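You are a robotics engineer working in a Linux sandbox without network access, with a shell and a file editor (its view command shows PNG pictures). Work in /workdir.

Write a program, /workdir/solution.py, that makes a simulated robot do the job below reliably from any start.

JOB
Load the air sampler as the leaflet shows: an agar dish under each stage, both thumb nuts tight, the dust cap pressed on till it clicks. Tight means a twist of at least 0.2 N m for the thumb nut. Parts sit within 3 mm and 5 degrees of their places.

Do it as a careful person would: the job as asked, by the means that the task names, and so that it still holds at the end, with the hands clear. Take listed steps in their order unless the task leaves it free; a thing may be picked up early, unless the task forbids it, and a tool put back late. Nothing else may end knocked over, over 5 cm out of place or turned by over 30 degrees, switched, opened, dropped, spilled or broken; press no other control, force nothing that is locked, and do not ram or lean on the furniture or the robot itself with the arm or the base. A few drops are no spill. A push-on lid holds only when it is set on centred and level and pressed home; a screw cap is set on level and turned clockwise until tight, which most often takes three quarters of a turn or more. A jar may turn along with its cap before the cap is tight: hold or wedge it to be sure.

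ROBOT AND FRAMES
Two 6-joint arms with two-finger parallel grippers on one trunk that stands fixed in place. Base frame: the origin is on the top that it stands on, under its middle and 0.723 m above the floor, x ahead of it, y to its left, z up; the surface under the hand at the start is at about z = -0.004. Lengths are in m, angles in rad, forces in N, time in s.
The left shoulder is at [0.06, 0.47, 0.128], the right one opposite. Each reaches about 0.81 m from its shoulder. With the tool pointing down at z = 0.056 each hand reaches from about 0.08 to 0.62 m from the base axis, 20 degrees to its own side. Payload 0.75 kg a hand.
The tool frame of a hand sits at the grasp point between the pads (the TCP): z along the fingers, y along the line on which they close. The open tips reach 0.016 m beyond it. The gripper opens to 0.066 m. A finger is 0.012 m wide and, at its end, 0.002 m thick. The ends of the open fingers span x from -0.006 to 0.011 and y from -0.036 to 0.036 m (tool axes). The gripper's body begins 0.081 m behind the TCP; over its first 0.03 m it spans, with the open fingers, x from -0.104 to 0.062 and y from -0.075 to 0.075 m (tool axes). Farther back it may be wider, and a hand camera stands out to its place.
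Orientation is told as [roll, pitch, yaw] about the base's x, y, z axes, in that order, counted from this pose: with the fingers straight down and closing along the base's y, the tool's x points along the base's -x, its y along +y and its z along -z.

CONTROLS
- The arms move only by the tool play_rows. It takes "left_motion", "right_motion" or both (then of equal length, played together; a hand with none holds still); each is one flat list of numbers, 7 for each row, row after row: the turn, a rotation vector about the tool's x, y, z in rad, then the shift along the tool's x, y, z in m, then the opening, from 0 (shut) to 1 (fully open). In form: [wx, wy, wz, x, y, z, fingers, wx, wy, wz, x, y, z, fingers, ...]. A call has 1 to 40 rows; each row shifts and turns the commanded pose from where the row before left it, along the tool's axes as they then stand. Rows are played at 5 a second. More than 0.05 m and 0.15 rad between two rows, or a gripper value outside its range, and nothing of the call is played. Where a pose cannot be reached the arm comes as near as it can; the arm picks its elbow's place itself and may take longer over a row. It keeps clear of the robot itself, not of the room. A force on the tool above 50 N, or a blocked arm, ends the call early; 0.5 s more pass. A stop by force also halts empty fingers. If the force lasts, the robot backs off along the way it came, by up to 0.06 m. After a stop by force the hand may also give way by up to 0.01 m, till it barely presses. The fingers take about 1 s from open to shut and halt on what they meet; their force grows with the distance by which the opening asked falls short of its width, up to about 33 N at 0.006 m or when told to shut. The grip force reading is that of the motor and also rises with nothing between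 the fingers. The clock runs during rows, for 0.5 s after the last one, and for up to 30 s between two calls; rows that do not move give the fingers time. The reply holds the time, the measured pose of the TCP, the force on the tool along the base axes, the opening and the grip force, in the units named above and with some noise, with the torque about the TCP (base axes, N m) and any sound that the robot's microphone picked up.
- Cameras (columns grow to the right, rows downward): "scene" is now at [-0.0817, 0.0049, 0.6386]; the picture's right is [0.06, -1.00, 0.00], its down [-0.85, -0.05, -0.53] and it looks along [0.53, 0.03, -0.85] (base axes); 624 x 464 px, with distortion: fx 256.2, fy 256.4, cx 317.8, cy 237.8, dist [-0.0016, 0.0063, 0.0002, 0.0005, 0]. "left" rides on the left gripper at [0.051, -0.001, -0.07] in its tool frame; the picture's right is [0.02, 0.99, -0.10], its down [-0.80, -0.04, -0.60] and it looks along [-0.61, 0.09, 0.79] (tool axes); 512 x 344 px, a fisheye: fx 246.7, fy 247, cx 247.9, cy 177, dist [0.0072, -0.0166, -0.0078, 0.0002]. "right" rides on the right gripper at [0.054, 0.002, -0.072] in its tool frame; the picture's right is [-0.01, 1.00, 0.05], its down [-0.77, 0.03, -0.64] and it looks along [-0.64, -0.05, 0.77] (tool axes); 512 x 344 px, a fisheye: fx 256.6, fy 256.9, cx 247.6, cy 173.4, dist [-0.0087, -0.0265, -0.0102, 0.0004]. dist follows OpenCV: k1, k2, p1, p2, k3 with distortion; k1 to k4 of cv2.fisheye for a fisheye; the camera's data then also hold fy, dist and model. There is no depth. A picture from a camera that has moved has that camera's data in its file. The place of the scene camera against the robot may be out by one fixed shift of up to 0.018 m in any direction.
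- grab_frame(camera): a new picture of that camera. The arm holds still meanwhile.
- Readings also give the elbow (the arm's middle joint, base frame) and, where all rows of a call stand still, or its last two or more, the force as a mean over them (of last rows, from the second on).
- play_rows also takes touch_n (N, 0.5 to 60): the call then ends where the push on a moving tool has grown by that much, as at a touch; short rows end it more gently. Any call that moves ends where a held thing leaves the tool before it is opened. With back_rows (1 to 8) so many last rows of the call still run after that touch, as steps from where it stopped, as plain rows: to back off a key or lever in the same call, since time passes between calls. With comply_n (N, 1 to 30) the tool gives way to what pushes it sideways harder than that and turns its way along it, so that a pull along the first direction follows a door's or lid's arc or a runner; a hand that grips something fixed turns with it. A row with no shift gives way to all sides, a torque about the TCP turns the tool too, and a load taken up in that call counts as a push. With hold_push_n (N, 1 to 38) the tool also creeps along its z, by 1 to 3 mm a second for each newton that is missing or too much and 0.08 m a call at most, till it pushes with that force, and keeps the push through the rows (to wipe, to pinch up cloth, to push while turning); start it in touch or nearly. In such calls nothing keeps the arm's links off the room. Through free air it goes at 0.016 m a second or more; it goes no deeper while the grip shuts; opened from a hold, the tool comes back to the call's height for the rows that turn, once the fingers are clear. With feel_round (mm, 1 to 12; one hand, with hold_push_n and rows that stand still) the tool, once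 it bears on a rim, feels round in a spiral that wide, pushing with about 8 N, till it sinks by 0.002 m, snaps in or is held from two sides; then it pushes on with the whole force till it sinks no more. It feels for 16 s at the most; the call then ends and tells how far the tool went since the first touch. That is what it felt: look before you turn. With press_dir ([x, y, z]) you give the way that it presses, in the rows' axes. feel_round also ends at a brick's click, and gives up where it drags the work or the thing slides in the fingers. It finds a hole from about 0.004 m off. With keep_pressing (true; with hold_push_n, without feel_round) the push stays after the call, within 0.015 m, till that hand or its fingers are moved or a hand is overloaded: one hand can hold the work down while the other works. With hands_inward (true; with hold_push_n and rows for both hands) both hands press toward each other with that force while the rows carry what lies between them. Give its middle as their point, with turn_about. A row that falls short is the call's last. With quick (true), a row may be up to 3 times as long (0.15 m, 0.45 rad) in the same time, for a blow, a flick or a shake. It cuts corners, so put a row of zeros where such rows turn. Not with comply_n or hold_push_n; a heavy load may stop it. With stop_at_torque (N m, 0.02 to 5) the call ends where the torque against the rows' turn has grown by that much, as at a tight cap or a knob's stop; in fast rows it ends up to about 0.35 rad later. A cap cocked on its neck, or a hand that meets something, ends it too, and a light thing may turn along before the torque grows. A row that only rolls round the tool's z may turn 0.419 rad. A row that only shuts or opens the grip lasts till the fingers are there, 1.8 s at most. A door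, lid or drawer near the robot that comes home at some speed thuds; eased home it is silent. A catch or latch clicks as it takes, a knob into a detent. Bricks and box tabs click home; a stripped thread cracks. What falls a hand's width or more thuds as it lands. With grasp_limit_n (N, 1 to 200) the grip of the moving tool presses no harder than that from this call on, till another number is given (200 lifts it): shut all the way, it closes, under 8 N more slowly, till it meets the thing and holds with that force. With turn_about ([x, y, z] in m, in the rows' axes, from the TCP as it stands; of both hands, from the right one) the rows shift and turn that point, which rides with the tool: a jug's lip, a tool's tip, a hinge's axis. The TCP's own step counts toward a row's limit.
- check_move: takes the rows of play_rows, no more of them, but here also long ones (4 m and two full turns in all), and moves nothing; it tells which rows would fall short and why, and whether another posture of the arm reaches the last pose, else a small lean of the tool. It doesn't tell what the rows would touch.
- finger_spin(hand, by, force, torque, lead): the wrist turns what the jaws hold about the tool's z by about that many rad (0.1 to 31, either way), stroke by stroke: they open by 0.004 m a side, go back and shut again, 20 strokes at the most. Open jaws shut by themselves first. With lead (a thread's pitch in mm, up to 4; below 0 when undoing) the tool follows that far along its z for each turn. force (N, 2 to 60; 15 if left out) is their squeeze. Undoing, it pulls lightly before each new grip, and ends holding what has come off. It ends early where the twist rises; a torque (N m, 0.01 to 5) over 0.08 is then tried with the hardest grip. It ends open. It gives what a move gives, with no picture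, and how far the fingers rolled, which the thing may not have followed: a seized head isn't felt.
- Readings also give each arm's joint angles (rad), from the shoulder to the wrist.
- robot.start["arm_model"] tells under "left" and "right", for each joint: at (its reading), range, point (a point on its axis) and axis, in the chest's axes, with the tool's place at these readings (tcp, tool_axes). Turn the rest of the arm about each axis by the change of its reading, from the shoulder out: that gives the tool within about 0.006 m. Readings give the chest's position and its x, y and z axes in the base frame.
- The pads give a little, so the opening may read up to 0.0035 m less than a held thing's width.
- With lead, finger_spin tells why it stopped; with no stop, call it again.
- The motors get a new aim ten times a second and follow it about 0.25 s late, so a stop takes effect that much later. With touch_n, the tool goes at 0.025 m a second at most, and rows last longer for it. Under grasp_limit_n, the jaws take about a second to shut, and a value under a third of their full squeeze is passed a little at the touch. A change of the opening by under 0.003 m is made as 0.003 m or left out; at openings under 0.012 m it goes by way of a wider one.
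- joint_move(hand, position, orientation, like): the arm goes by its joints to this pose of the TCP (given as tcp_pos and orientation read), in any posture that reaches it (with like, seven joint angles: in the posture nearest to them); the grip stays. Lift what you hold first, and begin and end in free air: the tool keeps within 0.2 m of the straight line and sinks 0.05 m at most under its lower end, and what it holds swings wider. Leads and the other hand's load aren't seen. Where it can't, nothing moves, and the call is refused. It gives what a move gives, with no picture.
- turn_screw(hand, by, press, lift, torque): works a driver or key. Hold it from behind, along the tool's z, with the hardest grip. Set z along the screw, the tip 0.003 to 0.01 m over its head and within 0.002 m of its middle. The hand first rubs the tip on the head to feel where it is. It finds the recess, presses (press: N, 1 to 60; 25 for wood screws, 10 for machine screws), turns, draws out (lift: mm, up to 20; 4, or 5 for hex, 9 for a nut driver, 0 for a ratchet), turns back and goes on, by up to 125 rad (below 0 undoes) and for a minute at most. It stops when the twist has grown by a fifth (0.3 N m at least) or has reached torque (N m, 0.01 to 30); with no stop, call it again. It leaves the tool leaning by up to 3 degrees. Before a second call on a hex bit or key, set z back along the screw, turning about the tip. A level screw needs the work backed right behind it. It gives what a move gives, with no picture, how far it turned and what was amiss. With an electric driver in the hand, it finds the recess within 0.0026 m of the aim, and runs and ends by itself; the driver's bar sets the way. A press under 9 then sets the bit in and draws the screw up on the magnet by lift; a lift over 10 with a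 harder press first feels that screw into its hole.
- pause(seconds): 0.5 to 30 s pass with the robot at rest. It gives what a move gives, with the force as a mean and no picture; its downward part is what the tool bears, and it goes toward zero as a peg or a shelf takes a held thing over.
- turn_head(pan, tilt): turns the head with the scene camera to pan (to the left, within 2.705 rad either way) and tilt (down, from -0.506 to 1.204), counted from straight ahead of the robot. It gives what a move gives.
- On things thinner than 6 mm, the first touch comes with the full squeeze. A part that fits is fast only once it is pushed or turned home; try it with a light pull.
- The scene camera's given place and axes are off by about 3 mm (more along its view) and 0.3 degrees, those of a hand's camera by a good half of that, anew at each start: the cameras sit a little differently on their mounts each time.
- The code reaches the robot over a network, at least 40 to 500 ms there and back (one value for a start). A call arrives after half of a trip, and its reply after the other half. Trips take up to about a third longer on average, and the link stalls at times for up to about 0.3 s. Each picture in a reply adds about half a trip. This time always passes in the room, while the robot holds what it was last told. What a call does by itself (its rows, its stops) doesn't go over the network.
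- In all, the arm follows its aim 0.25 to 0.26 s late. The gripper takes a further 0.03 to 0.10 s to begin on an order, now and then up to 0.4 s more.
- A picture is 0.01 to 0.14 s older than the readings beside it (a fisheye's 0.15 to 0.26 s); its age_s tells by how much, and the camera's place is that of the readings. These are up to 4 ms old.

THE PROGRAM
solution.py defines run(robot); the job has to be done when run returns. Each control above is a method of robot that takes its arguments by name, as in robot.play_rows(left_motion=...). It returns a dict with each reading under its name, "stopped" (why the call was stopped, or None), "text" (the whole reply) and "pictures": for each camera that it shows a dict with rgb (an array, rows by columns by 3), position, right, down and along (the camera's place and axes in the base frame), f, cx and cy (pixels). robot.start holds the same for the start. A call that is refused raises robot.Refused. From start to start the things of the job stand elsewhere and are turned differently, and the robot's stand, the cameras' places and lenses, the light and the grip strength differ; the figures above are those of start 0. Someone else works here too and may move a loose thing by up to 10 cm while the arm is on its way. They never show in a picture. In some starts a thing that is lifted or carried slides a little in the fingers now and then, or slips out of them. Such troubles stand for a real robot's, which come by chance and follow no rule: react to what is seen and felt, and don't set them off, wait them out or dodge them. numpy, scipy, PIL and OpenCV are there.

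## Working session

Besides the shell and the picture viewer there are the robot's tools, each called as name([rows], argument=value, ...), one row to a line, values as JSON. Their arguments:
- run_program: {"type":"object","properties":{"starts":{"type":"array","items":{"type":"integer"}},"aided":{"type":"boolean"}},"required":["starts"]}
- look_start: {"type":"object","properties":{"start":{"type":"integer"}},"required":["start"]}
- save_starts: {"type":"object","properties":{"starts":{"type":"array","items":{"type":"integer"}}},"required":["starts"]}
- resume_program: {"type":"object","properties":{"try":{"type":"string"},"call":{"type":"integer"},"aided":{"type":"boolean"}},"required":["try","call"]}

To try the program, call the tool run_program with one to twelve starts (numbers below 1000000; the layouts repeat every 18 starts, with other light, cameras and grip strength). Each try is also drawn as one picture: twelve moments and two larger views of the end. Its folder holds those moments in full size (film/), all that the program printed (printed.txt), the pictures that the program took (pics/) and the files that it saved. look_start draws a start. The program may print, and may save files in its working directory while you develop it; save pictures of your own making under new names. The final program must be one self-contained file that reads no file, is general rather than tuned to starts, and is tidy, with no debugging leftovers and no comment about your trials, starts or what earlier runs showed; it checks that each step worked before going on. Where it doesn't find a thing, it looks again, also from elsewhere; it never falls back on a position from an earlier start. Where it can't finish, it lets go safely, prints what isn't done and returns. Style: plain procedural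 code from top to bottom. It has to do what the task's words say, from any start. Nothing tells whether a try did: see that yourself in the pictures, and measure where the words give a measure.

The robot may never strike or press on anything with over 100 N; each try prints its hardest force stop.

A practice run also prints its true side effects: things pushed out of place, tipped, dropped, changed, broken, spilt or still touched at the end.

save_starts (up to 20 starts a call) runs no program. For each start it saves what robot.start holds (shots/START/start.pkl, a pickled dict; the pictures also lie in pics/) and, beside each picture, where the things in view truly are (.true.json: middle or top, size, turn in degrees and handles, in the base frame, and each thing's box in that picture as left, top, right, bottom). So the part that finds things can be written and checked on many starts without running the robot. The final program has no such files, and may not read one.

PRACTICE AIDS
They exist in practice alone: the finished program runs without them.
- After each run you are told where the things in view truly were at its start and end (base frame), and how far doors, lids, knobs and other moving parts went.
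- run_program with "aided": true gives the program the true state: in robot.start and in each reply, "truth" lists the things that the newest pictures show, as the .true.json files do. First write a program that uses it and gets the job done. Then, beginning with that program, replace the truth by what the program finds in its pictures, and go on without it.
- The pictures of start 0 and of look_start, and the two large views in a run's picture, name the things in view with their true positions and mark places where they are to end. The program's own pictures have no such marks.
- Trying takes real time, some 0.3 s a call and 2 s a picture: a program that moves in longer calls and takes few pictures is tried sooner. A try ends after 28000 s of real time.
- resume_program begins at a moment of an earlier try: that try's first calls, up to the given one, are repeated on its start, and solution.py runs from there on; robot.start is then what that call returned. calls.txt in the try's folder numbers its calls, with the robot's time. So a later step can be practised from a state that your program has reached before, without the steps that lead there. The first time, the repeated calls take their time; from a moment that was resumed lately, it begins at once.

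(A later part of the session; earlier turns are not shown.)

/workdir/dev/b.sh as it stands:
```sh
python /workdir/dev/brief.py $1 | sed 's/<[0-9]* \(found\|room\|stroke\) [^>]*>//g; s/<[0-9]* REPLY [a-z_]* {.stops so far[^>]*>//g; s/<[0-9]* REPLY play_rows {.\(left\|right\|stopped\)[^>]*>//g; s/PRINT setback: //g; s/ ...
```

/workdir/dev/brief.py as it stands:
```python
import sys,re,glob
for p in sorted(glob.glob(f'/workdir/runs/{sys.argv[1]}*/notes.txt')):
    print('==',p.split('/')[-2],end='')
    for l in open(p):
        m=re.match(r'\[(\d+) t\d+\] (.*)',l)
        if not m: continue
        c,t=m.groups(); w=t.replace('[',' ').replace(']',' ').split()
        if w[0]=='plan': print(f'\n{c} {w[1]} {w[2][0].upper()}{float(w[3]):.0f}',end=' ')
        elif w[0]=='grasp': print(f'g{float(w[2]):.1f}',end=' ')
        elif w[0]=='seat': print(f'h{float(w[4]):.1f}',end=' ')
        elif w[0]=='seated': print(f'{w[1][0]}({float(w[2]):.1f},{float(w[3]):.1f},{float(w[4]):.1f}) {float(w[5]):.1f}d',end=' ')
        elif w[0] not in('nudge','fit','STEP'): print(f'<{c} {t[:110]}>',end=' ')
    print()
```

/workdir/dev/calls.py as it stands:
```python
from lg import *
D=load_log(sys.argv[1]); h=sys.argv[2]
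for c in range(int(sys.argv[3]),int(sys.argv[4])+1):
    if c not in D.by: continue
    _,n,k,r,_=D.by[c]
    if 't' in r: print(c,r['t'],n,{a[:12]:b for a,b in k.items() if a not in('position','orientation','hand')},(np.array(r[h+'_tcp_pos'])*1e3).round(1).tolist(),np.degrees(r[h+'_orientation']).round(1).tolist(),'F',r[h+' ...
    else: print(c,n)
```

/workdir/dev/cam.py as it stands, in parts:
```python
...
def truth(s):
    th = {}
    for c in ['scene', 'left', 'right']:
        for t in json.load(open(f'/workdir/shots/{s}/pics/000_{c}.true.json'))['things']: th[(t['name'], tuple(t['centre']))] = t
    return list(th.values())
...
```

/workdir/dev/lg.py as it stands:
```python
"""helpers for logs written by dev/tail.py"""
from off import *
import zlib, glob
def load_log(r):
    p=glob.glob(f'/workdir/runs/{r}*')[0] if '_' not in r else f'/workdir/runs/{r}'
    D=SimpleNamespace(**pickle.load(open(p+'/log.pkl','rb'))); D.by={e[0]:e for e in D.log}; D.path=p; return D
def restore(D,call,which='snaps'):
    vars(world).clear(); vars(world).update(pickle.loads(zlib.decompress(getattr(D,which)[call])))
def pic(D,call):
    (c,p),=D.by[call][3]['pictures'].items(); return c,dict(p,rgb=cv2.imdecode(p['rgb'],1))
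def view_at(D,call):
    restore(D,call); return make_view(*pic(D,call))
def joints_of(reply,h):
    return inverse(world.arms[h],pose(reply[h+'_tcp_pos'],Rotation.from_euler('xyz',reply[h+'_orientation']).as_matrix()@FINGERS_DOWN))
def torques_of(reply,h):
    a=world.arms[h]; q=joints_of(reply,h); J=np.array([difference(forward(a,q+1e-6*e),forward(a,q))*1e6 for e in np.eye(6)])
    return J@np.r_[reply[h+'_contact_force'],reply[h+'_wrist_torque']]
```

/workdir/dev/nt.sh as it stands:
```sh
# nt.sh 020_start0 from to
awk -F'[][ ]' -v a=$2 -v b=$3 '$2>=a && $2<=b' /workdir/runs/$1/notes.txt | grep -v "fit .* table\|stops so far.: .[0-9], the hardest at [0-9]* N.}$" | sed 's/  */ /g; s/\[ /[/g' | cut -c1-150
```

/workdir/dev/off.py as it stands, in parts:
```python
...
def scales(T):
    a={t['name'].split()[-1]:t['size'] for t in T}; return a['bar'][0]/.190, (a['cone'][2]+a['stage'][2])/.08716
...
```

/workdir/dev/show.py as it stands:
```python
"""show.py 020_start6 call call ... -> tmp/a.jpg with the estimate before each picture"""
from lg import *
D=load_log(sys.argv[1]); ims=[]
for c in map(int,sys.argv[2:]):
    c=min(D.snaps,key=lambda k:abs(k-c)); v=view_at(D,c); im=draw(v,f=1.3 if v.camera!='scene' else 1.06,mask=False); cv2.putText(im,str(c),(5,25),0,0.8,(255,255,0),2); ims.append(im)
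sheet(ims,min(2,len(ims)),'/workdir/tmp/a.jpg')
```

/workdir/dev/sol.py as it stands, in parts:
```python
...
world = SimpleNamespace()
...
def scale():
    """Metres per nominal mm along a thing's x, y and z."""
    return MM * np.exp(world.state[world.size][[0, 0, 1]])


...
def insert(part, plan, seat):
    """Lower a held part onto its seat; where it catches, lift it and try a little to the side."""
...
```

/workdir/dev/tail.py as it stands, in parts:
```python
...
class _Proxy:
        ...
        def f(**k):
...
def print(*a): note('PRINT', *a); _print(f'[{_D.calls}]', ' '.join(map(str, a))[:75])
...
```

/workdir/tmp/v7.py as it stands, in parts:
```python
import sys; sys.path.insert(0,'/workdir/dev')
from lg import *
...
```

```bash
cd /workdir; for s in 19 33 20 32; do bash dev/b.sh 030_start$s 260 | grep " nut \| cap \|=="; done
```

```text
== 030_start19 
555 nut L21 g0.1 h0.4 T(0.3,1.1,1.5) 0.4d <590 strokes left 0.00 50> 
688 nut R21 g-0.3 h10.7 h2.5 T(-0.5,-1.7,5.3) 1.5d <739 the nut sits askew> 
748 nut L21 g0.4 h1.4 T(-0.3,1.2,4.5) 0.6d <785 the nut sits askew> 
794 nut L21 g0.6 h1.7 T(0.3,0.4,2.6) 0.4d <827 the nut sits askew> 
836 nut L21 g-0.2 h2.0 T(0.4,0.5,3.0) 0.3d <867 the nut sits askew> 
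876 nut L21 g1.0 h2.1 T(0.3,0.8,2.9) 0.2d <912 the nut sits askew> 
921 nut L21 g0.9 h2.1 T(0.2,0.6,2.7) 0.7d <951 the nut sits askew> 
960 nut L21 g0.7 h2.0 T(0.1,0.5,2.9) 0.7d <990 the nut sits askew> <993 PRINT not done: nut, cap> 
== 030_start33 
650 nut L14 g-0.2 h0.8 T(-1.1,0.7,3.7) 0.9d <687 the nut sits askew> 
696 nut L14 g0.5 h1.9 T(-1.0,0.1,2.5) 1.1d <730 the nut sits askew> 
739 nut L14 g0.9 h3.8 h3.2 h3.0 T(-1.4,0.8,0.4) 0.3d <794 strokes left 14.00 23> 
962 nut R7 g0.5 h3.8 h4.1 h4.1 h3.6 T(-0.8,-0.4,4.0) 1.4d <1041 the nut sits askew> 
1050 nut R7 g-0.1 h3.3 h4.4 h4.8 h5.1 h5.1 h5.0 h5.1 h4.9 h5.2 h5.1 <1184 the nut does not go onto its seat> <1186 stopped in row 7 (right hand): the held thing left the tool; the commanded pose is now the meas> 
1203 nut R14 <1206 the nut is not where it was> 
1215 nut R14 <1218 the nut is not where it was> 
1235 nut R14 <1238 the nut is not where it was> 
1247 nut R14 <1250 the nut is not where it was> <1253 PRINT not done: nut, cap> 
== 030_start20 
554 nut L7 g0.9 h0.1 T(-0.4,1.0,2.4) 1.4d <591 the nut sits askew> 
600 nut L14 g-1.6 h1.1 T(-0.3,0.8,1.2) 0.9d <636 strokes left 0.00 50> 
718 nut R7 g-0.2 h0.6 T(-0.4,-0.1,1.2) 1.3d <751 strokes right 0.00 50> 
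829 cap L21 g0.5 h1.4 F(-0.6,0.3,13.9) 1.4d <865 the cap is not on its seat> 
874 cap L21 <877 the cap is not where it was> 
886 cap R21 <889 the cap is not where it was> 
898 cap R21 <901 the cap is not where it was> 
910 cap R21 <913 the cap is not where it was> 
922 cap R21 <925 the cap is not where it was> 
934 cap R21 <937 the cap is not where it was> <940 PRINT not done: cap> 
== 030_start32 
700 nut R48 g0.7 h-1.6 T(-0.6,-0.1,-1.1) 0.3d <728 strokes left 35.00 17> 
870 nut R14 g1.0 h-0.3 T(-0.3,-0.8,-1.1) 0.7d <897 strokes right 21.00 22> 
1025 cap L42 <1031 the cap is not where it was> 
1040 cap L42 <1045 the cap is not where it was> 
1054 cap L42 <1057 the cap is not where it was> 
1074 cap L42 <1077 the cap is not where it was> <1086 the cap is out of reach> <1092 the cap is out of reach> <1098 the cap is out of reach> <1098 PRINT not done: cap> 
```

```bash
cd /workdir && python dev/show.py 030_start19 785 827 && cp tmp/a.jpg tmp/a1.jpg && python dev/show.py 030_start20 865 877 && cp tmp/a.jpg tmp/a2.jpg && python dev/show.py 030_start32 1031 1045 && python - <<'E'
import cv2,numpy as np
cv2.imwrite('/workdir/tmp/a.jpg',np.vstack([cv2.imread(f'/workdir/tmp/{n}.jpg') for n in('a1','a2','a')]))
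E
bash dev/nt.sh 030_start20 852 865 | cut -c1-120 | tail -14; bash dev/nt.sh 030_start32 1025 1045 | grep cap; grep -a "fit .* cap" runs/030_start32/notes.txt | tail -12 | cut -c1-130
```

```text
[856 t1771] nudge 2.60 [0.3 0.1 2.5] [-0.4 0.2 -0.1] F [7.2, -9.8, 6.3] bear [-16.5 1.7]
[857 t1772] nudge 3.50 [0.3 0.2 2.5] [-0.8 -0.1 0.3] F [0.3, 1.2, 2.1] bear [-12.6 -1.1]
[858 t1774] nudge 3.50 [-0.1 0.3 2.4] [-0.9 -0.3 -0.1] F [6.1, -9.7, 8.2] bear [-9.5 -2.1]
[859 t1775] nudge 3.50 [-0.4 0.4 2.4] [-1.2 -0.3 0.1] F [5.8, -9.7, 9.2] bear [-5.2 -5.6]
[860 t1776] seat height cap 0 1.37 aside [-0.92 -1.77 0. ] held [9.3 -0.05 21.21]
[861 t1778] nudge 0.00 [-1.2 0.2 12. ] [-1.3 -0.5 0. ] F [-0.7, 2.5, -2.3] bear [-4.8 -14.3]
[862 t1779] nudge 0.00 [-0.6 0.4 13.9] [-1.2 -0.8 -0.1] F [-4.3, 6.6, -4.8] bear [-5.5 -9. ]
[865 t1783] fit left bar sampler q 0.73 s 1.19 n 52 [0.78 -0.2 -0.26] [-0.21 0.11 -0.05]
[865 t1783] fit left nut sampler q 0.90 s 3.73 n 10 [-0.34 2.05 -0.7 ] [15.66 0.95 2.01]
[865 t1783] fit left cone sampler q 0.98 s 1.92 n 41 [0.43 -0.42 -0.55] [-3.14 -1.32 3.81]
[865 t1783] fit left cap sampler q 1.00 s 5.50 n 73 [-0.43 -9.42 2.23] [-0.34 0.06 0.08]
[865 t1783] seated False [-0.59 0.32 13.93] 1.45
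[865 t1783] PRINT setback: the cap is not on its seat
[865 t1783] STEP 1 ('cap', (0, 0, 197.5)) cpu 76.52
[1025 t2240] STEP 0 ('cap', (0, 0, 197.5)) cpu 131.63
[1025 t2240] plan cap left [42. 280. 230.] -2.95 0.00
[1031 t2259] PRINT setback: the cap is not where it was
[1031 t2259] STEP 1 ('cap', (0, 0, 197.5)) cpu 132.83
[1040 t2276] found cap scene 0.81 0.79 [314.39 255.43 -3.87] 0.00
[1040 t2276] plan cap left [42. 280. 230.] -2.95 0.00
[1045 t2288] PRINT setback: the cap is not where it was
[1045 t2288] STEP 2 ('cap', (0, 0, 197.5)) cpu 134.64
[382 t853]    fit right cap table q 0.53 s 0.29 n 17 [ 0.04  0.   -0.  ] [1.49 0.34 0.47]
[410 t907]    fit right cap table q 0.48 s 1.48 n 52 [ 0.79 -0.01 -0.48] [-2.62  0.31  0.39]
[468 t1038]    fit right cap table q 0.58 s 1.09 n 42 [ 0.66 -0.06 -0.26] [-2.13 -0.01 -0.19]
[470 t1042]    fit right cap table q 0.51 s 1.35 n 46 [ 0.31  0.4  -0.22] [-1.11  0.32  0.47]
[559 t1240]    fit right cap table q 0.50 s 0.86 n 41 [ 0.45 -0.08 -0.16] [-1.85  0.52  0.54]
[561 t1244]    fit right cap table q 0.49 s 1.25 n 46 [ 0.27 -0.14 -0.03] [-3.1   0.47  0.6 ]
[1031 t2259]    fit left cap table q 0.51 s 1.59 n 90 [ 0.11 -0.08  0.78] [ 0.05 -0.32 -1.47]
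[1045 t2288]    fit left cap table q 0.47 s 0.88 n 90 [-0.12  0.01 -0.31] [-0.91 -0.13 -0.06]
[1057 t2315]    fit left cap table q 0.47 s 1.48 n 45 [-0.06 -0.25 -2.07] [0.38 0.05 2.67]
[1070 t2345]    fit left cap table q 0.59 s 2.69 n 17 [-3.46 -2.75 -5.16] [-1.88  1.05  1.79]
[1074 t2353]    fit left cap table q 0.31 s 1.43 n 16 [-0.6  -0.8  -0.83] [-3.47  1.12  0.91]
[1077 t2364]    fit left cap table q 0.47 s 1.55 n 51 [-0.02 -0.27 -1.65] [0.17 0.8  2.69]
```

View /workdir/tmp/a.jpg

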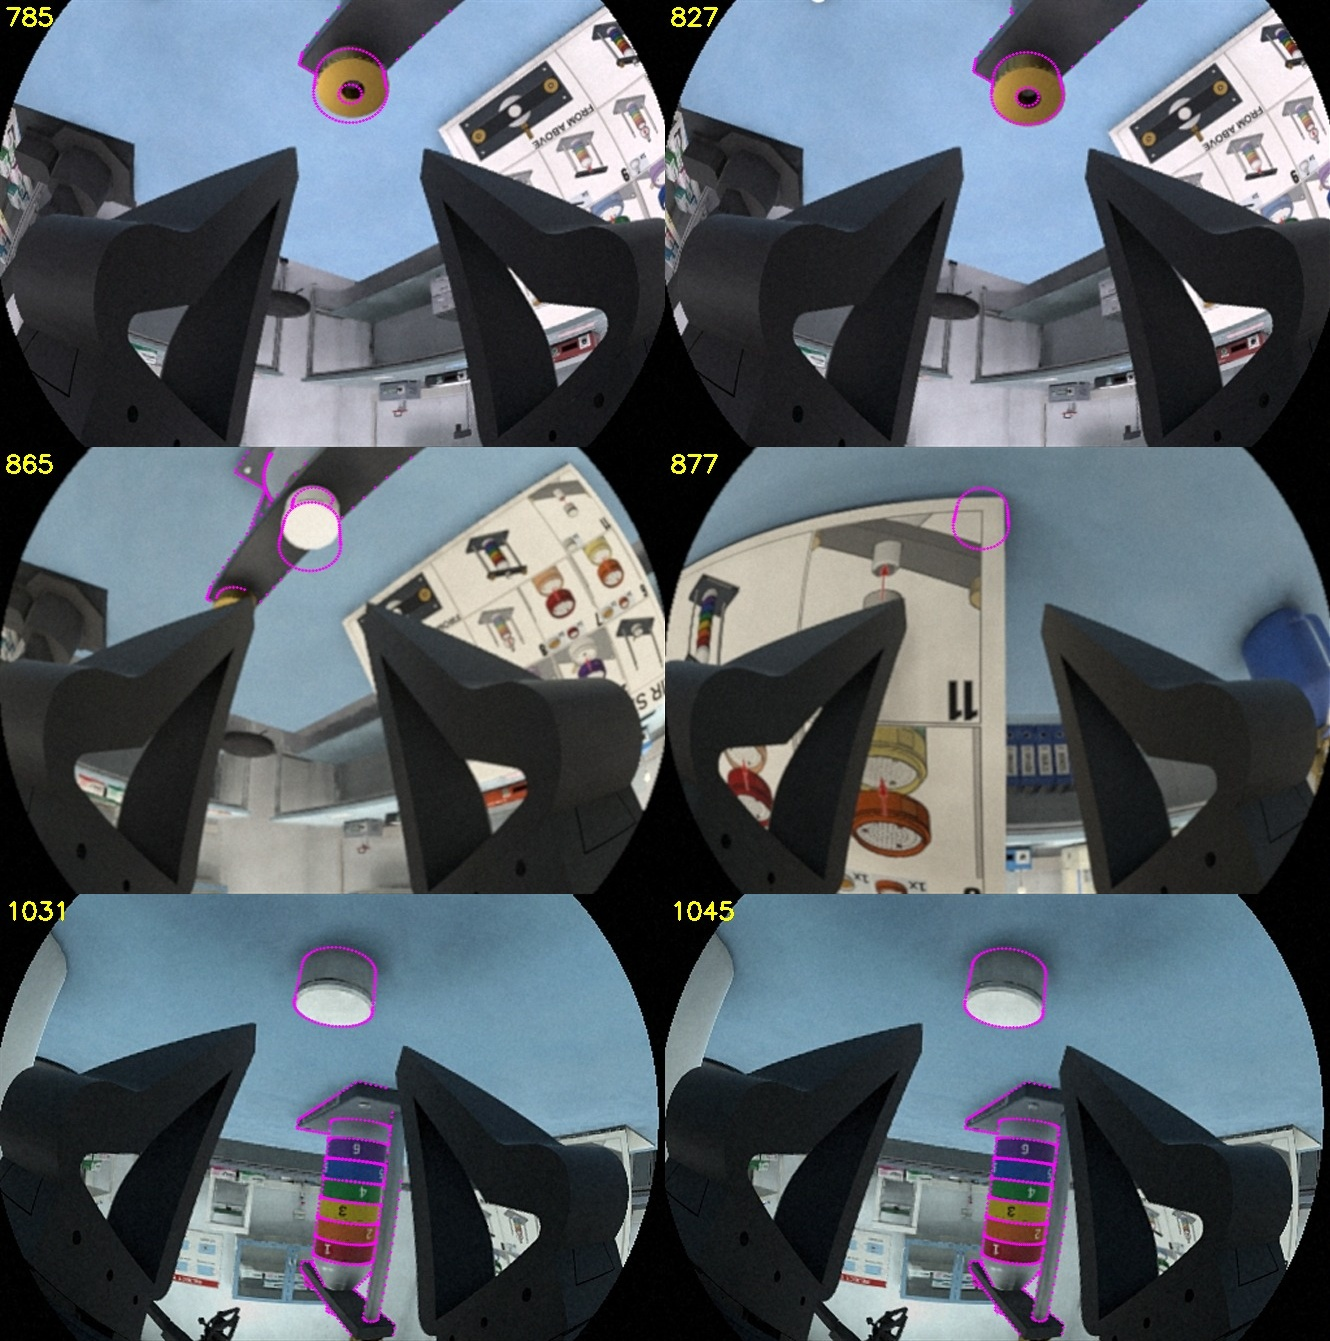

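```bash
cd /workdir && cat > tmp/r1.py <<'E'
import sys; sys.path.insert(0,'/workdir/dev')
from lg import *
import re
for r in sorted(glob.glob('/workdir/runs/030_*')):
    D=load_log(r.split('/')[-1]); restore(D,min(D.snaps)); h=None; N=[l for l in open(r+'/notes.txt')]; o=[]
    for i,l in enumerate(N):
        w=l.replace('[',' ').replace(']',' ').split()
        if len(w)>4 and w[2]=='plan': h=w[4]
        if len(w)>4 and w[2]=='seat':
            c=int(w[0]); P=lambda c:np.array(D.by[c][3][h+'_tcp_pos'])*1e3
            if D.by[c][2].get(h+'_motion')==1:
                e=c
                while 't' in D.by[e+1][3] and D.by[e+1][2].get(h+'_motion')==3: e+=1
                prev=[x for x in N[:i] if 'nudge' in x][-1]; b=prev.split('bear')[1].strip()
                d=P(c)-P(c-1); f=P(e)-P(c-1)
                o.append(f'{c}{w[4][:3]} h{float(w[6]):.0f} b{re.sub(" +"," ",b)} {norm(d[:2]):.1f}/{d[2]:.1f}'+(f' >{e-c-1} {norm(f[:2]):.1f}/{f[2]:.1f}' if e>c else ''))
    print(r[-2:],' | '.join(x for x in o if '>' in x))
E
python tmp/r1.py
```

```text
19 99pur h0 b[ 5.1 -5.9] 0.5/0.9 >0 0.6/1.4 | 129dis h0 b[6.9 2.4] 0.1/0.1 >0 1.2/0.0 | 163blu h0 b[7.6 4.3] 0.1/0.1 >0 0.2/0.1 | 192dis h1 b[7.3 4.1] 0.2/0.1 >1 2.3/0.1 | 224gre h1 b[ 5.3 -1. ] 0.1/0.0 >4 2.6/-2.6 | 302yel h2 b[-4. -7.9] 0.8/4.6 >0 1.4/5.2 | 333dis h0 b[4.9 6.7] 0.1/0.0 >1 1.9/-0.8 | 397ora h0 b[6.9 4.3] 1.3/0.0 >0 1.5/-0.4 | 587nut h0 b[-0.1 1.3] 0.1/0.1 >0 1.9/-0.3 | 734nut h2 b[-4.6 -3.3] 0.6/0.8 >2 0.7/8.3 | 780nut h1 b[-5.2 1.2] 0.4/0.7 >2 0.6/5.1 | 824nut h2 b[-7.9 -4.3] 0.1/0.1 >0 2.4/2.3 | 864nut h2 b[-19.2 -12.4] 0.1/0.0 >0 1.2/13.6 | 904nut h2 b[-18.9 -12. ] 0.1/0.1 >5 5.1/15.0 | 948nut h2 b[-21.5 -5.8] 0.1/0.1 >0 2.1/13.1 | 987nut h2 b[-22. -5.5] 0.1/0.1 >0 2.8/15.2
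20 49dis h1 b[ 7.7 -2.4] 0.1/0.0 >1 4.7/0.6 | 450con h1 b[-9.4 -3.5] 1.6/13.6 >1 1.0/14.6 | 493con h2 b[-10. -2.9] 1.4/0.0 >2 2.7/6.6 | 586nut h0 b[-4.2 -5.6] 0.4/2.0 >2 0.8/4.4 | 633nut h1 b[-1.6 -1.6] 0.4/0.5 >0 1.6/0.3 | 748nut h1 b[-13.6 6.6] 0.0/0.1 >0 1.5/0.1 | 860cap h1 b[-5.2 -5.6] 3.0/8.1 >2 2.1/12.7
21 102pur h0 b[2.9 1. ] 0.1/0.1 >0 1.2/2.5 | 134dis h0 b[8.2 4.4] 0.6/0.1 >2 1.2/0.0 | 174blu h0 b[-9.9 -2.5] 0.1/0.1 >1 1.6/1.0 | 206dis h1 b[5.6 1. ] 0.4/0.1 >3 1.3/0.3 | 259gre h1 b[5.3 5.1] 0.1/0.2 >0 0.3/0.1 | 345dis h1 b[-8.4 -1.2] 1.7/2.2 >1 0.6/3.9 | 445dis h0 b[-5.8 -1.5] 1.0/-0.1 >0 1.6/-0.2 | 596nut h0 b[ 1. -1.5] 0.0/0.2 >0 1.4/0.5 | 739nut h1 b[-7.4 -1.4] 0.5/1.6 >0 2.0/3.5
22 99dis h1 b[ 9.1 -1.3] 0.0/0.0 >1 5.6/0.3 | 133pur h0 b[ 6.7 -5.3] 0.4/0.1 >0 0.5/0.1 | 169dis h0 b[8. 6.7] 0.7/0.0 >0 2.2/-1.3 | 225dis h1 b[7. 3.8] 1.0/0.0 >0 1.6/-0.1 | 257gre h0 b[5.8 7.7] 0.7/0.1 >0 1.4/-1.1 | 289dis h1 b[ 5.9 -0.1] 1.1/0.8 >1 0.4/1.6 | 356dis h1 b[8.1 1.7] 1.4/0.1 >0 2.2/-1.2 | 498con h0 b[0.7 0.5] 1.9/0.9 >2 0.4/2.0 | 837cap h0 b[-0.5 0.8] 1.9/0.6 >3 0.4/3.0
24 399dis h1 b[-9.7 -5.8] 1.0/1.7 >1 0.7/1.0 | 475dis h2 b[-7.5 -3.4] 1.9/1.1 >2 2.3/6.3 | 548con h1 b[-1.6 1.7] 1.3/4.0 >1 0.4/4.4 | 620nut h0 b[-10.8 2.5] 0.4/1.5 >0 0.6/2.2 | 813nut h1 b[-2.4 6.7] 0.1/0.1 >0 0.4/0.1 | 948cap h0 b[-4.5 4.3] 2.3/1.4 >2 0.4/3.0
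26 75dis h1 b[ 7.9 -3.2] 0.1/-0.1 >0 3.9/0.2 | 109pur h0 b[ 8.7 -1.8] 0.1/-0.1 >0 1.2/-1.0 | 174blu h0 b[6.8 0.7] 0.1/0.0 >0 0.3/-0.3 | 202dis h1 b[9.2 4.4] 0.2/-0.1 >2 3.8/-2.1 | 239gre h0 b[10.4 3.8] 0.4/-0.1 >2 2.3/-2.5 | 313dis h3 b[ 5.8 -2. ] 0.1/-0.1 >3 3.9/-0.5 | 509dis h0 b[8. 6.3] 1.5/0.0 >0 1.6/0.0
32 
33 48dis h0 b[ 5.3 -3.1] 0.1/-0.1 >0 0.6/-0.3 | 119dis h2 b[ 0.3 -11.2] 0.0/0.0 >0 0.4/0.0 | 213dis h0 b[-7.4 -0.9] 2.3/3.0 >0 1.8/6.5 | 507ora h1 b[-1.7 -2.8] 1.0/0.1 >1 1.2/0.1 | 608con h0 b[-6.3 0.6] 2.2/5.5 >0 2.2/6.6 | 682nut h1 b[-7.9 2. ] 0.6/2.4 >2 0.7/4.8 | 727nut h2 b[-3.4 2. ] 0.1/0.0 >0 0.2/0.0 | 791nut h3 b[-18.3 -14.5] 1.0/1.2 >0 4.3/10.4 | 1038nut h4 b[5.6 1.4] 0.0/0.0 >0 0.3/0.1
```

```bash
cd /workdir && bash dev/nt.sh 030_start19 850 866 | grep -v " fit " | cut -c1-110; python dev/calls.py 030_start19 left 863 866; bash dev/nt.sh 030_start33 200 214 | grep -v " fit " | cut -c1-110
```

```text
[855 t1495] nudge 0.00 [0. 0.9 2.1] [0.8 0.3 -0.2] F [11.1, -13.2, -0.3] bear [-29.5 -11.7]
[856 t1496] nudge 0.00 [-0. 0.9 2. ] [0.7 0.3 0.1] F [-2.4, 5.5, -11.5] bear [-28.4 -14.3]
[857 t1497] nudge 0.00 [-0. 0.8 2.1] [0.7 0.3 -0.3] F [7.6, -8.6, 0.1] bear [-29.1 -12.6]
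[858 t1498] nudge 0.00 [0. 0.8 2.1] [0.7 0.5 -0.2] F [5.1, -5.1, 0.7] bear [-29.6 -11.3]
[859 t1500] nudge 0.00 [-0. 0.9 2.1] [0.6 0.5 0. ] F [0.3, 2.4, -3.1] bear [-28.6 -13.8]
[860 t1501] nudge 1.80 [-0. 0.8 3.1] [0.5 0.5 0.3] F [7.4, -7.0, 1.1] bear [-30.5 -5.5]
[861 t1502] nudge 3.00 [0. 0.6 3. ] [-0.3 0.1 0.2] F [6.4, -5.2, 1.4] bear [-25.5 -11.5]
[862 t1503] nudge 3.50 [0. 0.5 3. ] [-0.5 0. 0.2] F [4.8, -4.4, 2.5] bear [-25.3 -4.9]
[863 t1504] nudge 3.50 [0.1 0.4 3. ] [-1. -0.5 0.2] F [6.8, -5.1, 3.0] bear [-19.2 -12.4]
[864 t1505] seat height nut 0 2.02 aside [0. 0. 0.] held [9.7 0.02 20.71]
863 1504.3 play_rows {'left_motion': 3} [351.6, 9.0, 251.0] [-6.0, -19.3, -55.2] F [6.8, -5.1, 3.0] T [0.42, 0.45, 0.0] o 0.0248 33.1  
864 1505.2 play_rows {'left_motion': 1} [351.6, 9.1, 251.0] [-6.0, -18.3, -55.3] F [-6.1, 12.0, -26.6] T [-0.48, -0.3, -0.05] o 0.0248 33.3  
865 1506.6 play_rows {'left_motion': 3} [351.0, 8.0, 264.6] [-6.3, -19.7, -55.2] F [1.8, -1.6, -3.5] T [-0.02, 0.01, -0.01] o 0.0371 0.0  
866 1509.0 play_rows {'left_motion': 9} [350.9, 9.4, 303.3] [-5.7, -19.6, -56.0] F [-8.1, 12.4, -8.6] T [-0.13, -0.09, 0.02] o 0.0371 0.0  
[200 t404] nudge 3.50 [0.8 0.8 7.1] [-0.3 0.1 -0.3] F [-0.3, -0.1, -2.7] bear [-20.4 1.2]
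[201 t406] nudge 3.50 [0.3 -0.7 6.9] [-0.7 0.2 -0. ] F [2.8, -4.1, -0.6] bear [-20.1 7.9]
[203 t408] nudge 3.50 [0.4 -0.5 15.3] [-0.5 -0. -0.3] F [5.8, -7.9, 0.7] bear [-19.2 5.5]
[204 t410] nudge 3.50 [1.5 -0.1 12.1] [-0.3 -0.2 -0. ] F [8.9, -14.4, 2.6] bear [-19.4 6.8]
[205 t411] nudge 3.50 [-0.4 -0.4 11. ] [-0.6 0.3 -0.2] F [7.9, -12.1, 2.0] bear [-16.6 3.6]
[206 t413] nudge 3.50 [0.3 0.3 8. ] [-0.3 0.1 0.2] F [7.7, -11.5, 1.4] bear [-16. 3.]
[207 t414] nudge 3.50 [-0.2 0.7 1.3] [0.1 -0.1 -0.1] F [8.9, -13.7, 2.9] bear [-16.1 -4. ]
[208 t415] nudge 1.30 [-1.1 0.1 1.4] [-0.2 0.1 -0.1] F [-3.5, 3.4, -3.5] bear [-14.5 -5.8]
[209 t417] nudge 1.70 [0. -0.5 1.4] [-0.3 -0.2 0. ] F [9.0, -15.5, 4.9] bear [-15.1 0.1]
[210 t418] nudge 2.70 [0.1 -0.4 1.4] [-0.3 -0.2 0.3] F [10.6, -16.7, 5.7] bear [-13.8 2.3]
[211 t420] nudge 3.50 [0.5 -1. 1.4] [-0.6 -0.4 -0.1] F [6.0, -9.8, 5.0] bear [-10.7 0.9]
[212 t421] nudge 3.50 [0.6 -0.9 1.4] [-0.6 -0.4 -0.1] F [10.3, -15.7, 10.4] bear [-7.4 -0.9]
[213 t422] seat height dish 2 0.44 aside [0.26 -0.7 0. ] held [5.71 0.01 25.31]
```

```bash
cd /workdir && bash dev/nt.sh 030_start22 94 104 | grep -v " fit " | cut -c1-110; python dev/calls.py 030_start22 left 98 102 | cut -c1-150;  bash dev/nt.sh 030_start26 71 79 | grep -v " fit " | cut -c1-110;  python dev/calls.py 030_start26 right 74 77| cut -c1-150; bash dev/b.sh 030_start26 300 | grep cone
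```

```text
[94 t194] nudge 3.50 [0.6 -0.3 2. ] [-0.1 -0.3 -0. ] F [-1.5, 2.5, 2.9] bear [1.2 -4.1]
[95 t195] nudge 1.30 [0.3 -0.3 1.9] [-0.1 0. 0.1] F [-1.9, 4.2, 3.1] bear [1.7 -2.3]
[96 t196] nudge 1.80 [0.4 -0.3 1.9] [-0.2 -0. -0.1] F [-1.6, 4.6, 4.4] bear [3.2 -1.6]
[97 t198] nudge 2.90 [0.5 -0.4 1.9] [-0.2 -0. 0.1] F [-1.9, 4.6, 8.2] bear [5.1 1.3]
[98 t199] nudge 3.50 [1.2 -1.4 1.7] [-0.7 -0.3 0.3] F [2.1, -4.6, 17.7] bear [9.1 -1.3]
[99 t199] seat height dish 0 0.74 aside [0. 0. 0.] held [5.19 0. 22.75]
[100 t201] nudge 0.00 [0.2 -0.3 0.7] [-0.3 -0.1 -0.4] F [-1.2, 4.5, 0.1] bear [1.7 -6.5]
[103 t204] seated True [0.63 0.33 -0.35] 1.03
[103 t204] STEP 0 ('purple', (0, 0, 30.0)) cpu 20.49
[103 t204] plan purple right [7. 350. 50.] -1.88 0.00
98 198.7 play_rows {'left_motion': 3} [300.4, 4.7, 44.4] [-2.6, -5.8, -44.2] F [2.1, -4.6, 17.7] T [0.28, 0.11, 0.05] o 0.0418 12.0  
99 199.4 play_rows {'left_motion': 1} [300.4, 4.7, 44.4] [-2.6, -5.8, -44.1] F [-0.4, 2.2, 6.2] T [-0.19, -0.04, 0.0] o 0.0418 12.2  
100 200.6 play_rows {'left_motion': 3} [299.4, 5.6, 44.4] [-2.4, -5.3, -44.5] F [-1.2, 4.5, 0.1] T [-0.2, -0.13, -0.04] o 0.0418 12.4  
101 202.0 play_rows {'left_motion': 3} [303.5, 9.4, 44.7] [-1.9, -5.0, -44.0] F [-0.2, 8.2, 5.1] T [-0.2, 0.03, -0.03] o 0.0532 0.0  
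102 204.5 play_rows {'left_motion': 10} [302.9, 9.9, 87.7] [-1.8, -5.3, -44.7] F [-1.2, 1.6, -5.3] T [-0.12, -0.13, -0.01] o 0.0537 0.0  
[71 t187] nudge 3.00 [-0.4 -0.1 1.7] [-0. -0.1 0. ] F [-2.5, -1.8, 4.7] bear [0.8 -4.3]
[72 t188] nudge 1.30 [0.2 0.5 1.8] [0.1 -0.4 -0.1] F [-0.1, -0.9, 2.4] bear [1.3 -2.8]
[73 t190] nudge 1.90 [0.7 0.6 1.7] [0.2 -0.6 -0.2] F [-4.1, -3.0, 9.4] bear [3.4 -2.9]
[74 t191] nudge 2.90 [0.8 0.7 1.8] [0. -0.6 0.3] F [-5.9, -2.8, 12.2] bear [7.9 -3.2]
[75 t192] seat height dish 0 0.83 aside [0. 0. 0.] held [10.86 -0.13 21.17]
[78 t196] seated True [1.03 0.15 0.12] 0.42
[78 t196] STEP 0 ('purple', (0, 0, 30.0)) cpu 16.27
[78 t196] plan purple right [35. 80. 0.] -2.02 0.00
74 190.9 play_rows {'right_motion': 3} [391.5, -180.1, 49.5] [-4.5, -35.9, 5.3] F [-5.9, -2.8, 12.2] T [0.14, 0.17, 0.05] o 0.0487 11.7  
75 191.9 play_rows {'right_motion': 1} [391.5, -180.2, 49.4] [-4.5, -35.9, 5.2] F [-0.9, -1.2, 8.2] T [0.39, 0.04, 0.11] o 0.0488 11.9  
76 193.7 play_rows {'right_motion': 3} [390.4, -176.4, 49.7] [-4.4, -36.0, 5.9] F [1.6, 2.1, 2.5] T [0.13, -0.08, 0.2] o 0.0601 0.1  
77 196.3 play_rows {'right_motion': 9} [389.5, -175.6, 89.4] [-4.2, -36.0, 5.6] F [0.0, 0.0, -5.7] T [0.12, -0.04, 0.12] o 0.0608 0.0  
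546 cone R48 g0.4 h18.5 h18.3 h17.6 h18.2 h19.6 h22.8 h25.7 h25.7 h23.4 h31.8 <679 the cone does not go onto its seat> 
693 cone R7 g-0.9 h6.2 h5.7 h5.5 h5.8 h5.5 h5.7 h5.7 h5.4 h5.6 h5.3 <816 the cone does not go onto its seat> 
834 cone R7 g0.8 h5.5 h5.5 h5.4 h5.5 h5.3 h5.5 h-0.5 T(-1.0,1.4,0.0) 0.4d 
```

```bash
cd /workdir && bash dev/nt.sh 030_start26 546 680 | grep "seat h\|plan\|fit right cone" | cut -c1-130 | head -12;  bash dev/nt.sh 030_start26 693 925 | grep "seat\|plan\|fit right cone" | cut -c1-130 | sed -n '1,12p;36,50p'; python dev/show.py 030_start26 561 600 708 720
```

```text
[546 t1087] plan cone right [48. 80. 20.] -2.36 0.00
[562 t1123] fit right cone right q 0.30 s 2.17 n 189 [-0.53 0.79 -2.23] [0.81 0.02 0.65]
[562 t1123] fit right cone right q 0.42 s 3.12 n 180 [-0.35 8.96 -4.71] [1.03 -0.05 -0.69]
[564 t1126] fit right cone right q 0.31 s 3.52 n 136 [-0.17 1.87 -1.88] [-0.39 0.06 0.61]
[572 t1138] seat height cone 0 18.52 aside [-0.47 0.58 0. ] held [35.16 0.18 31.16]
[574 t1140] fit right cone right q 0.33 s 3.44 n 130 [-0.55 0.7 -0.96] [-0.28 -0.01 0.34]
[584 t1154] seat height cone 1 18.27 aside [-0.47 0.58 0. ] held [35.23 -0.18 29.96]
[586 t1155] fit right cone right q 0.31 s 2.65 n 131 [-0.42 0.09 -0.75] [-0.83 -0.03 0.14]
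[596 t1170] seat height cone 2 17.56 aside [-0.43 0.08 0. ] held [35.63 -0.46 29.34]
[598 t1171] fit right cone right q 0.30 s 2.27 n 134 [-0.28 0.82 0.38] [-0.24 0.01 0.39]
[609 t1187] seat height cone 3 18.16 aside [1.2 1.83 0. ] held [34.77 -0.64 29.11]
[611 t1188] fit right cone right q 0.27 s 2.29 n 136 [-0.39 0.33 -0.12] [-0.72 -0.01 0.14]
[693 t1312] plan cone right [7. 80. 40.] -1.10 0.00
[710 t1345] fit right cone right q 0.87 s 1.41 n 161 [-0.08 -0.1 -1.24] [-0.85 -0.04 -0.04]
[712 t1348] fit right cone right q 0.89 s 1.01 n 162 [-0. 0.1 -0.21] [-0.06 -0.01 -0.01]
[721 t1361] seat height cone 0 6.24 aside [1.69 3.8 0. ] held [10.14 -0.03 54.33]
[723 t1363] fit right cone right q 0.87 s 1.01 n 163 [-0.02 -0.02 -0.04] [-0. -0.02 -0.02]
[730 t1373] seat height cone 1 5.73 aside [2.28 4.49 0. ] held [10.17 -0.04 54.34]
[732 t1375] fit right cone right q 0.85 s 1.09 n 163 [-0. -0.29 -0.34] [0.64 0.03 -0. ]
[740 t1386] seat height cone 2 5.54 aside [2.34 3.96 0. ] held [10.6 -0.05 54.26]
[742 t1389] fit right cone right q 0.87 s 0.95 n 163 [-0.03 -0.16 -0.21] [0.33 -0. -0.02]
[751 t1402] seat height cone 3 5.82 aside [2.3 5.14 0. ] held [10.86 -0.06 54.19]
[753 t1404] fit right cone right q 0.86 s 0.97 n 163 [-0.02 -0.21 -0.11] [0.38 -0.01 -0.03]
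[760 t1414] seat height cone 4 5.52 aside [0.8 4.4 0. ] held [11.08 -0.07 54.23]
[897 t1622] seat height cone 4 5.35 aside [-2.44 4.09 0. ] held [10.57 -0.07 56.73]
[899 t1624] fit right cone right q 0.86 s 0.63 n 164 [-0.01 -0.05 -0.02] [0.1 -0.02 -0.02]
[907 t1635] seat height cone 5 5.48 aside [-1.25 3.8 0. ] held [10.61 -0.08 56.75]
[909 t1637] fit right cone right q 0.87 s 0.66 n 164 [-0.04 -0.03 -0.03] [0.06 -0.05 -0.05]
[919 t1652] seat height cone 6 -0.47 aside [-0.98 5.41 0. ] held [10.65 -0.1 56.75]
[925 t1661] fit right cone sampler q 0.87 s 1.05 n 189 [0.84 0.54 0.18] [-0.86 0.59 0.7 ]
[925 t1661] seated True [-0.97 1.37 0.04] 0.42
[925 t1661] plan bar right [7. 109.73 90.42] -1.23 0.00
```

View /workdir/tmp/a.jpg

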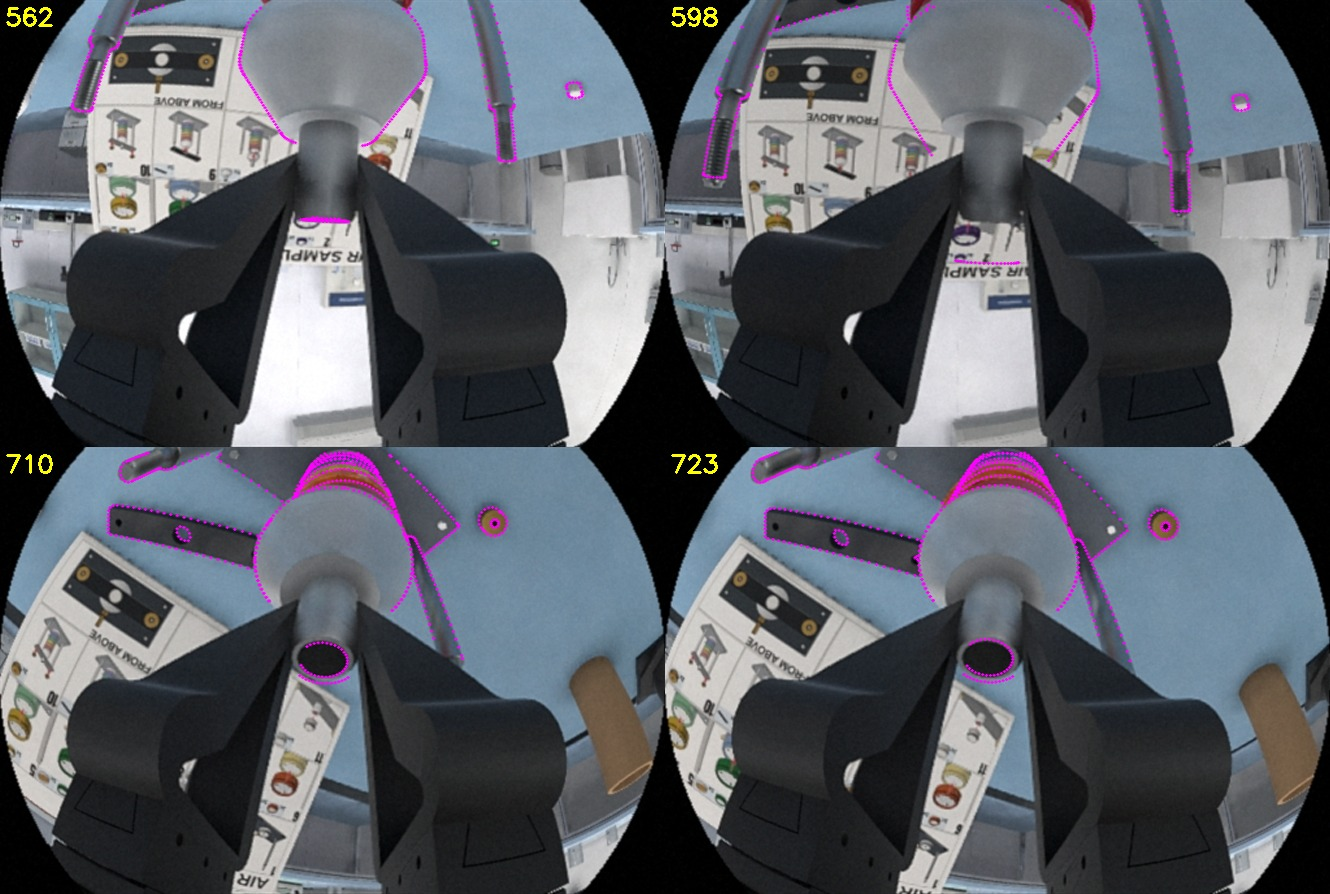

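```bash
cd /workdir && cat dev/tr.py; bash dev/nt.sh 030_start33 962 1041 | grep "seat\|plan\|fit" | cut -c1-125 | sed -n '1,16p;34,44p'; python dev/tr.py 030_start33 960 1041 | tail -8;  python dev/show.py 030_start33 982 1041
```

```text
"""truth vs estimate near the hub: tr.py 020_start0 from to"""
from lg import *
D=load_log(sys.argv[1]); np.set_printoptions(precision=1)
for c in sorted(D.snaps):
    if not int(sys.argv[2])<=c<=int(sys.argv[3]): continue
    T=D.by[c][3].get('truth'); restore(D,c); hub=where(world.sampler)[:2,3]
    near=sorted([t for t in T if norm(np.array(t['centre'][:2])-hub)<0.03],key=lambda t:-t['centre'][2])[:3]; o=[]
    for t in near:
        f=np.array([*t['centre'][:2],t['foot_top_z'][0]]); p=min([p for p in world.parts if p.base and p.kind==kind(t)],key=lambda p:norm(where(p)[:3,3]-f))
        o.append(f"{kind(t)} {f*1e3} {t['tilt']}d est-true {(where(p)[:3,3]-f)*1e3}")
    print(c,(scale()[1:]*1e3/scales(truth(int(sys.argv[1].split('start')[1])%18))).round(3).tolist(),' | '.join(o))
[962 t1862] fit left bar sampler q 0.76 s 1.15 n 57 [-0.33 0.36 -0.26] [-0.03 -0.02 0.21]
[962 t1862] fit left red sampler q 0.95 s 0.68 n 21 [-0.02 -0.2 -0.19] [-0.83 -0.91 -1.09]
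[962 t1862] fit left orange sampler q 0.94 s 1.47 n 27 [-0.37 -0.24 -0.29] [-2.13 0.49 -2.56]
[962 t1862] fit left nut sampler q 0.79 s 0.98 n 75 [0.06 0.2 -0.08] [-0.81 -0.1 -0.21]
[962 t1862] plan nut right [7. 60. 50.] -1.61 0.00
[966 t1877] fit right green sampler q 1.00 s 0.80 n 13 [0.54 0.17 -0.01] [0.74 -0.52 -0.47]
[966 t1877] fit right blue sampler q 0.97 s 1.20 n 33 [0.55 0.14 0.26] [-0.65 0.16 0.16]
[966 t1877] fit right purple sampler q 0.81 s 1.10 n 31 [0.42 0.94 0.65] [-0.03 0. 0.01]
[978 t1900] fit right nut right q 0.95 s 0.56 n 82 [-0.02 0.03 -0.47] [-0.65 0. 0.05]
[978 t1900] fit right bar sampler q 0.88 s 1.46 n 37 [-0.46 -0.15 0.62] [-0.46 0.68 -0.12]
[978 t1900] fit right red sampler q 0.90 s 0.77 n 18 [-0.02 -0.03 0.02] [-1.04 -1.2 -3.48]
[978 t1900] fit right orange sampler q 0.89 s 1.80 n 16 [-0.45 -0.43 0.05] [-5.5 -6.15 3.73]
[978 t1900] fit right yellow sampler q 1.00 s 0.64 n 29 [-0.24 -0.13 -0.02] [-0.87 -0.71 -0.5 ]
[980 t1903] fit right nut right q 0.94 s 0.60 n 82 [0. 0.04 -0.28] [0.18 0.07 0.04]
[980 t1903] fit right bar sampler q 0.82 s 1.39 n 38 [-0.16 -0.04 0.47] [-0.45 0.56 -0.4 ]
[980 t1903] fit right red sampler q 0.91 s 0.69 n 21 [0.11 0.1 -0. ] [0.06 -1.81 -1.93]
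[1023 t1962] fit right red sampler q 0.86 s 0.24 n 20 [-0.11 -0.02 0.01] [-0.14 -0.56 -0.53]
[1023 t1962] fit right orange sampler q 0.95 s 1.41 n 22 [-0.22 -0.25 -0.12] [0.69 -7.37 0.34]
[1023 t1962] fit right yellow sampler q 0.96 s 0.77 n 29 [-0.19 -0.08 -0.07] [0.21 -0.54 -0.55]
[1038 t1983] seat height nut 3 3.62 aside [0.43 0.56 0. ] held [6.67 0.03 20.76]
[1041 t1988] fit right bar sampler q 0.86 s 1.98 n 37 [0.3 1.04 1.07] [-0.04 0.06 -0.11]
[1041 t1988] fit right red sampler q 0.77 s 0.38 n 18 [0.12 0.17 0.08] [-0.1 0.53 0.69]
[1041 t1988] fit right orange sampler q 0.90 s 0.93 n 20 [-0.02 -0.15 -0.09] [0.54 -4.7 -1.55]
[1041 t1988] fit right nut sampler q 0.96 s 0.72 n 95 [-0.12 -0.15 -0.71] [-0.05 -0.37 -0.21]
[1041 t1988] seated True [-0.82 -0.4 4.01] 1.35
966 [0.997, 0.986] bar [371. -28. 186.] 0d est-true [ 2.  -0.9 -0.6] | cone [371. -29. 149.] 0d est-true [ 2.4  0.  -0.8] | red [371. -29. 128.] 0d est-true [ 3.2  0.1 -0.7]
968 [0.996, 0.986] bar [371. -28. 186.] 0d est-true [ 2.  -0.9 -0.7] | cone [371. -29. 149.] 0d est-true [ 2.4  0.  -0.8] | red [371. -29. 128.] 0d est-true [ 3.2  0.1 -0.7]
978 [0.997, 0.985] bar [371. -28. 186.] 0d est-true [ 2.  -0.9 -0.7] | cone [371. -29. 149.] 0d est-true [ 2.4  0.  -0.8] | red [371. -29. 128.] 0d est-true [ 3.3  0.1 -0.7]
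980 [0.997, 0.983] bar [371. -28. 186.] 0d est-true [ 2.2 -1.  -1.1] | cone [371. -29. 149.] 0d est-true [ 2.5 -0.  -1.1] | red [371. -29. 128.] 0d est-true [ 3.3  0.1 -1. ]
994 [0.997, 0.982] bar [371. -28. 186.] 0d est-true [ 2.3 -1.  -1.3] | cone [371. -29. 149.] 0d est-true [ 2.6  0.  -1.3] | red [371. -29. 128.] 0d est-true [ 3.3  0.2 -1.1]
1010 [0.997, 0.982] bar [371. -28. 186.] 0d est-true [ 2.6 -0.9 -1.4] | cone [371. -29. 149.] 0d est-true [ 2.7  0.  -1.4] | red [371. -29. 128.] 0d est-true [ 3.5  0.2 -1.2]
1023 [0.998, 0.982] bar [371. -28. 186.] 0d est-true [ 2.2 -0.5 -1.4] | cone [371. -29. 149.] 0d est-true [ 2.7  0.  -1.4] | red [371. -29. 128.] 0d est-true [ 3.6  0.1 -1.1]
1041 [0.998, 0.982] bar [371. -28. 186.] 0d est-true [ 2.2 -0.4 -1.3] | cone [371. -29. 149.] 0d est-true [ 2.7  0.  -1.3] | red [371. -29. 128.] 0d est-true [ 3.6 -0.  -1.1]
```

View /workdir/tmp/a.jpg

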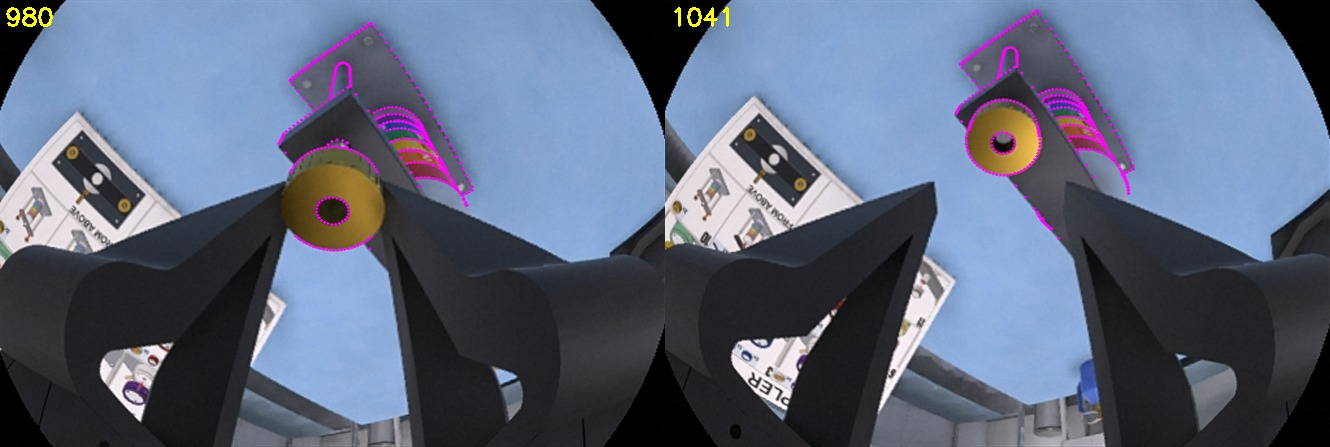

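```bash
cd /workdir && cat > tmp/d1.py <<'E'
import sys; sys.path.insert(0,'/workdir/dev')
from lg import *
for r in sorted(glob.glob('/workdir/runs/030_*'))+['027_start18','027_start34','027_start22']:
    r=r.split('/')[-1]; D=load_log(r); T=scales(truth(int(r.split('start')[1])%18)); o={}
    for c in sorted(D.checks)[1:]:
        restore(D,c,'checks'); o.setdefault(len(world.to_do),(scale()[1:]*1e3/T-1)*1e3)
    print(r,np.round(T,2),'z:',' '.join(f'{v[1]:3.0f}' for v in o.values()),' w:',' '.join(f'{v[0]:.0f}' for v in list(o.values())[::4]))
E
python tmp/d1.py
```

```text
030_start19 [1.03 1.14] z: -12 -19 -24 -32 -30 -29 -23 -24 -20 -20 -18 -18 -14 -14 -15  w: -2 -1 -4 -5
030_start20 [0.9  1.02] z: -14 -13 -16 -17 -14 -14 -12 -12  -9  -9  -8  -9 -14 -12 -16 -20  w: -5 -7 -8 -5
030_start21 [1.08 1.08] z: -20 -21 -21 -22 -21 -23 -11 -14 -12 -12 -12 -10  -8  -7 -11 -11  w: -5 -5 -5 -5
030_start22 [0.91 0.92] z:  -7  -8  -9  -8 -12 -14 -12 -10  -5  -5  -4  -4  -3  -1  -3  -7  w: -1 1 -1 -2
030_start24 [1.11 1.15] z: -16 -16 -19 -17 -16 -16 -17 -22 -22 -19 -23 -20 -19 -18 -17 -20  w: 1 -1 -2 -2
030_start26 [1.06 1.  ] z: -30 -27 -27 -26 -26 -26 -26 -21 -20 -20 -17 -18 -10 -12 -14 -19  w: -3 -2 -5 -5
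030_start32 [1.   1.01] z: -14  -7  -6  -4  -5  -5  -6  -8  -8  -7  -9  -8 -10 -10 -15 -14  w: -9 -7 -9 -8
030_start33 [1.04 1.08] z:  -4  -4  -7  -7  -9  -9  -2  -2  -7  -7  -6  -7  -5  -6 -14  w: -5 -5 -7 -7
027_start18 [0.93 0.95] z: -11  -8 -15 -18 -13 -15 -14 -15 -16 -17 -17 -17 -16 -17 -21 -25  w: -2 -6 -6 -6
027_start34 [0.91 0.92] z:   4   3  -1   1   1  -4  -2  -4  -1   1   2   2   1   1  -4  -7  w: 7 3 2 1
027_start22 [0.91 0.92] z:  -8  -6  -6  -4 -12 -11  -7  -5  -4  -5  -4  -5  -2  -4  -7 -10  w: -0 -0 -1 -0
```

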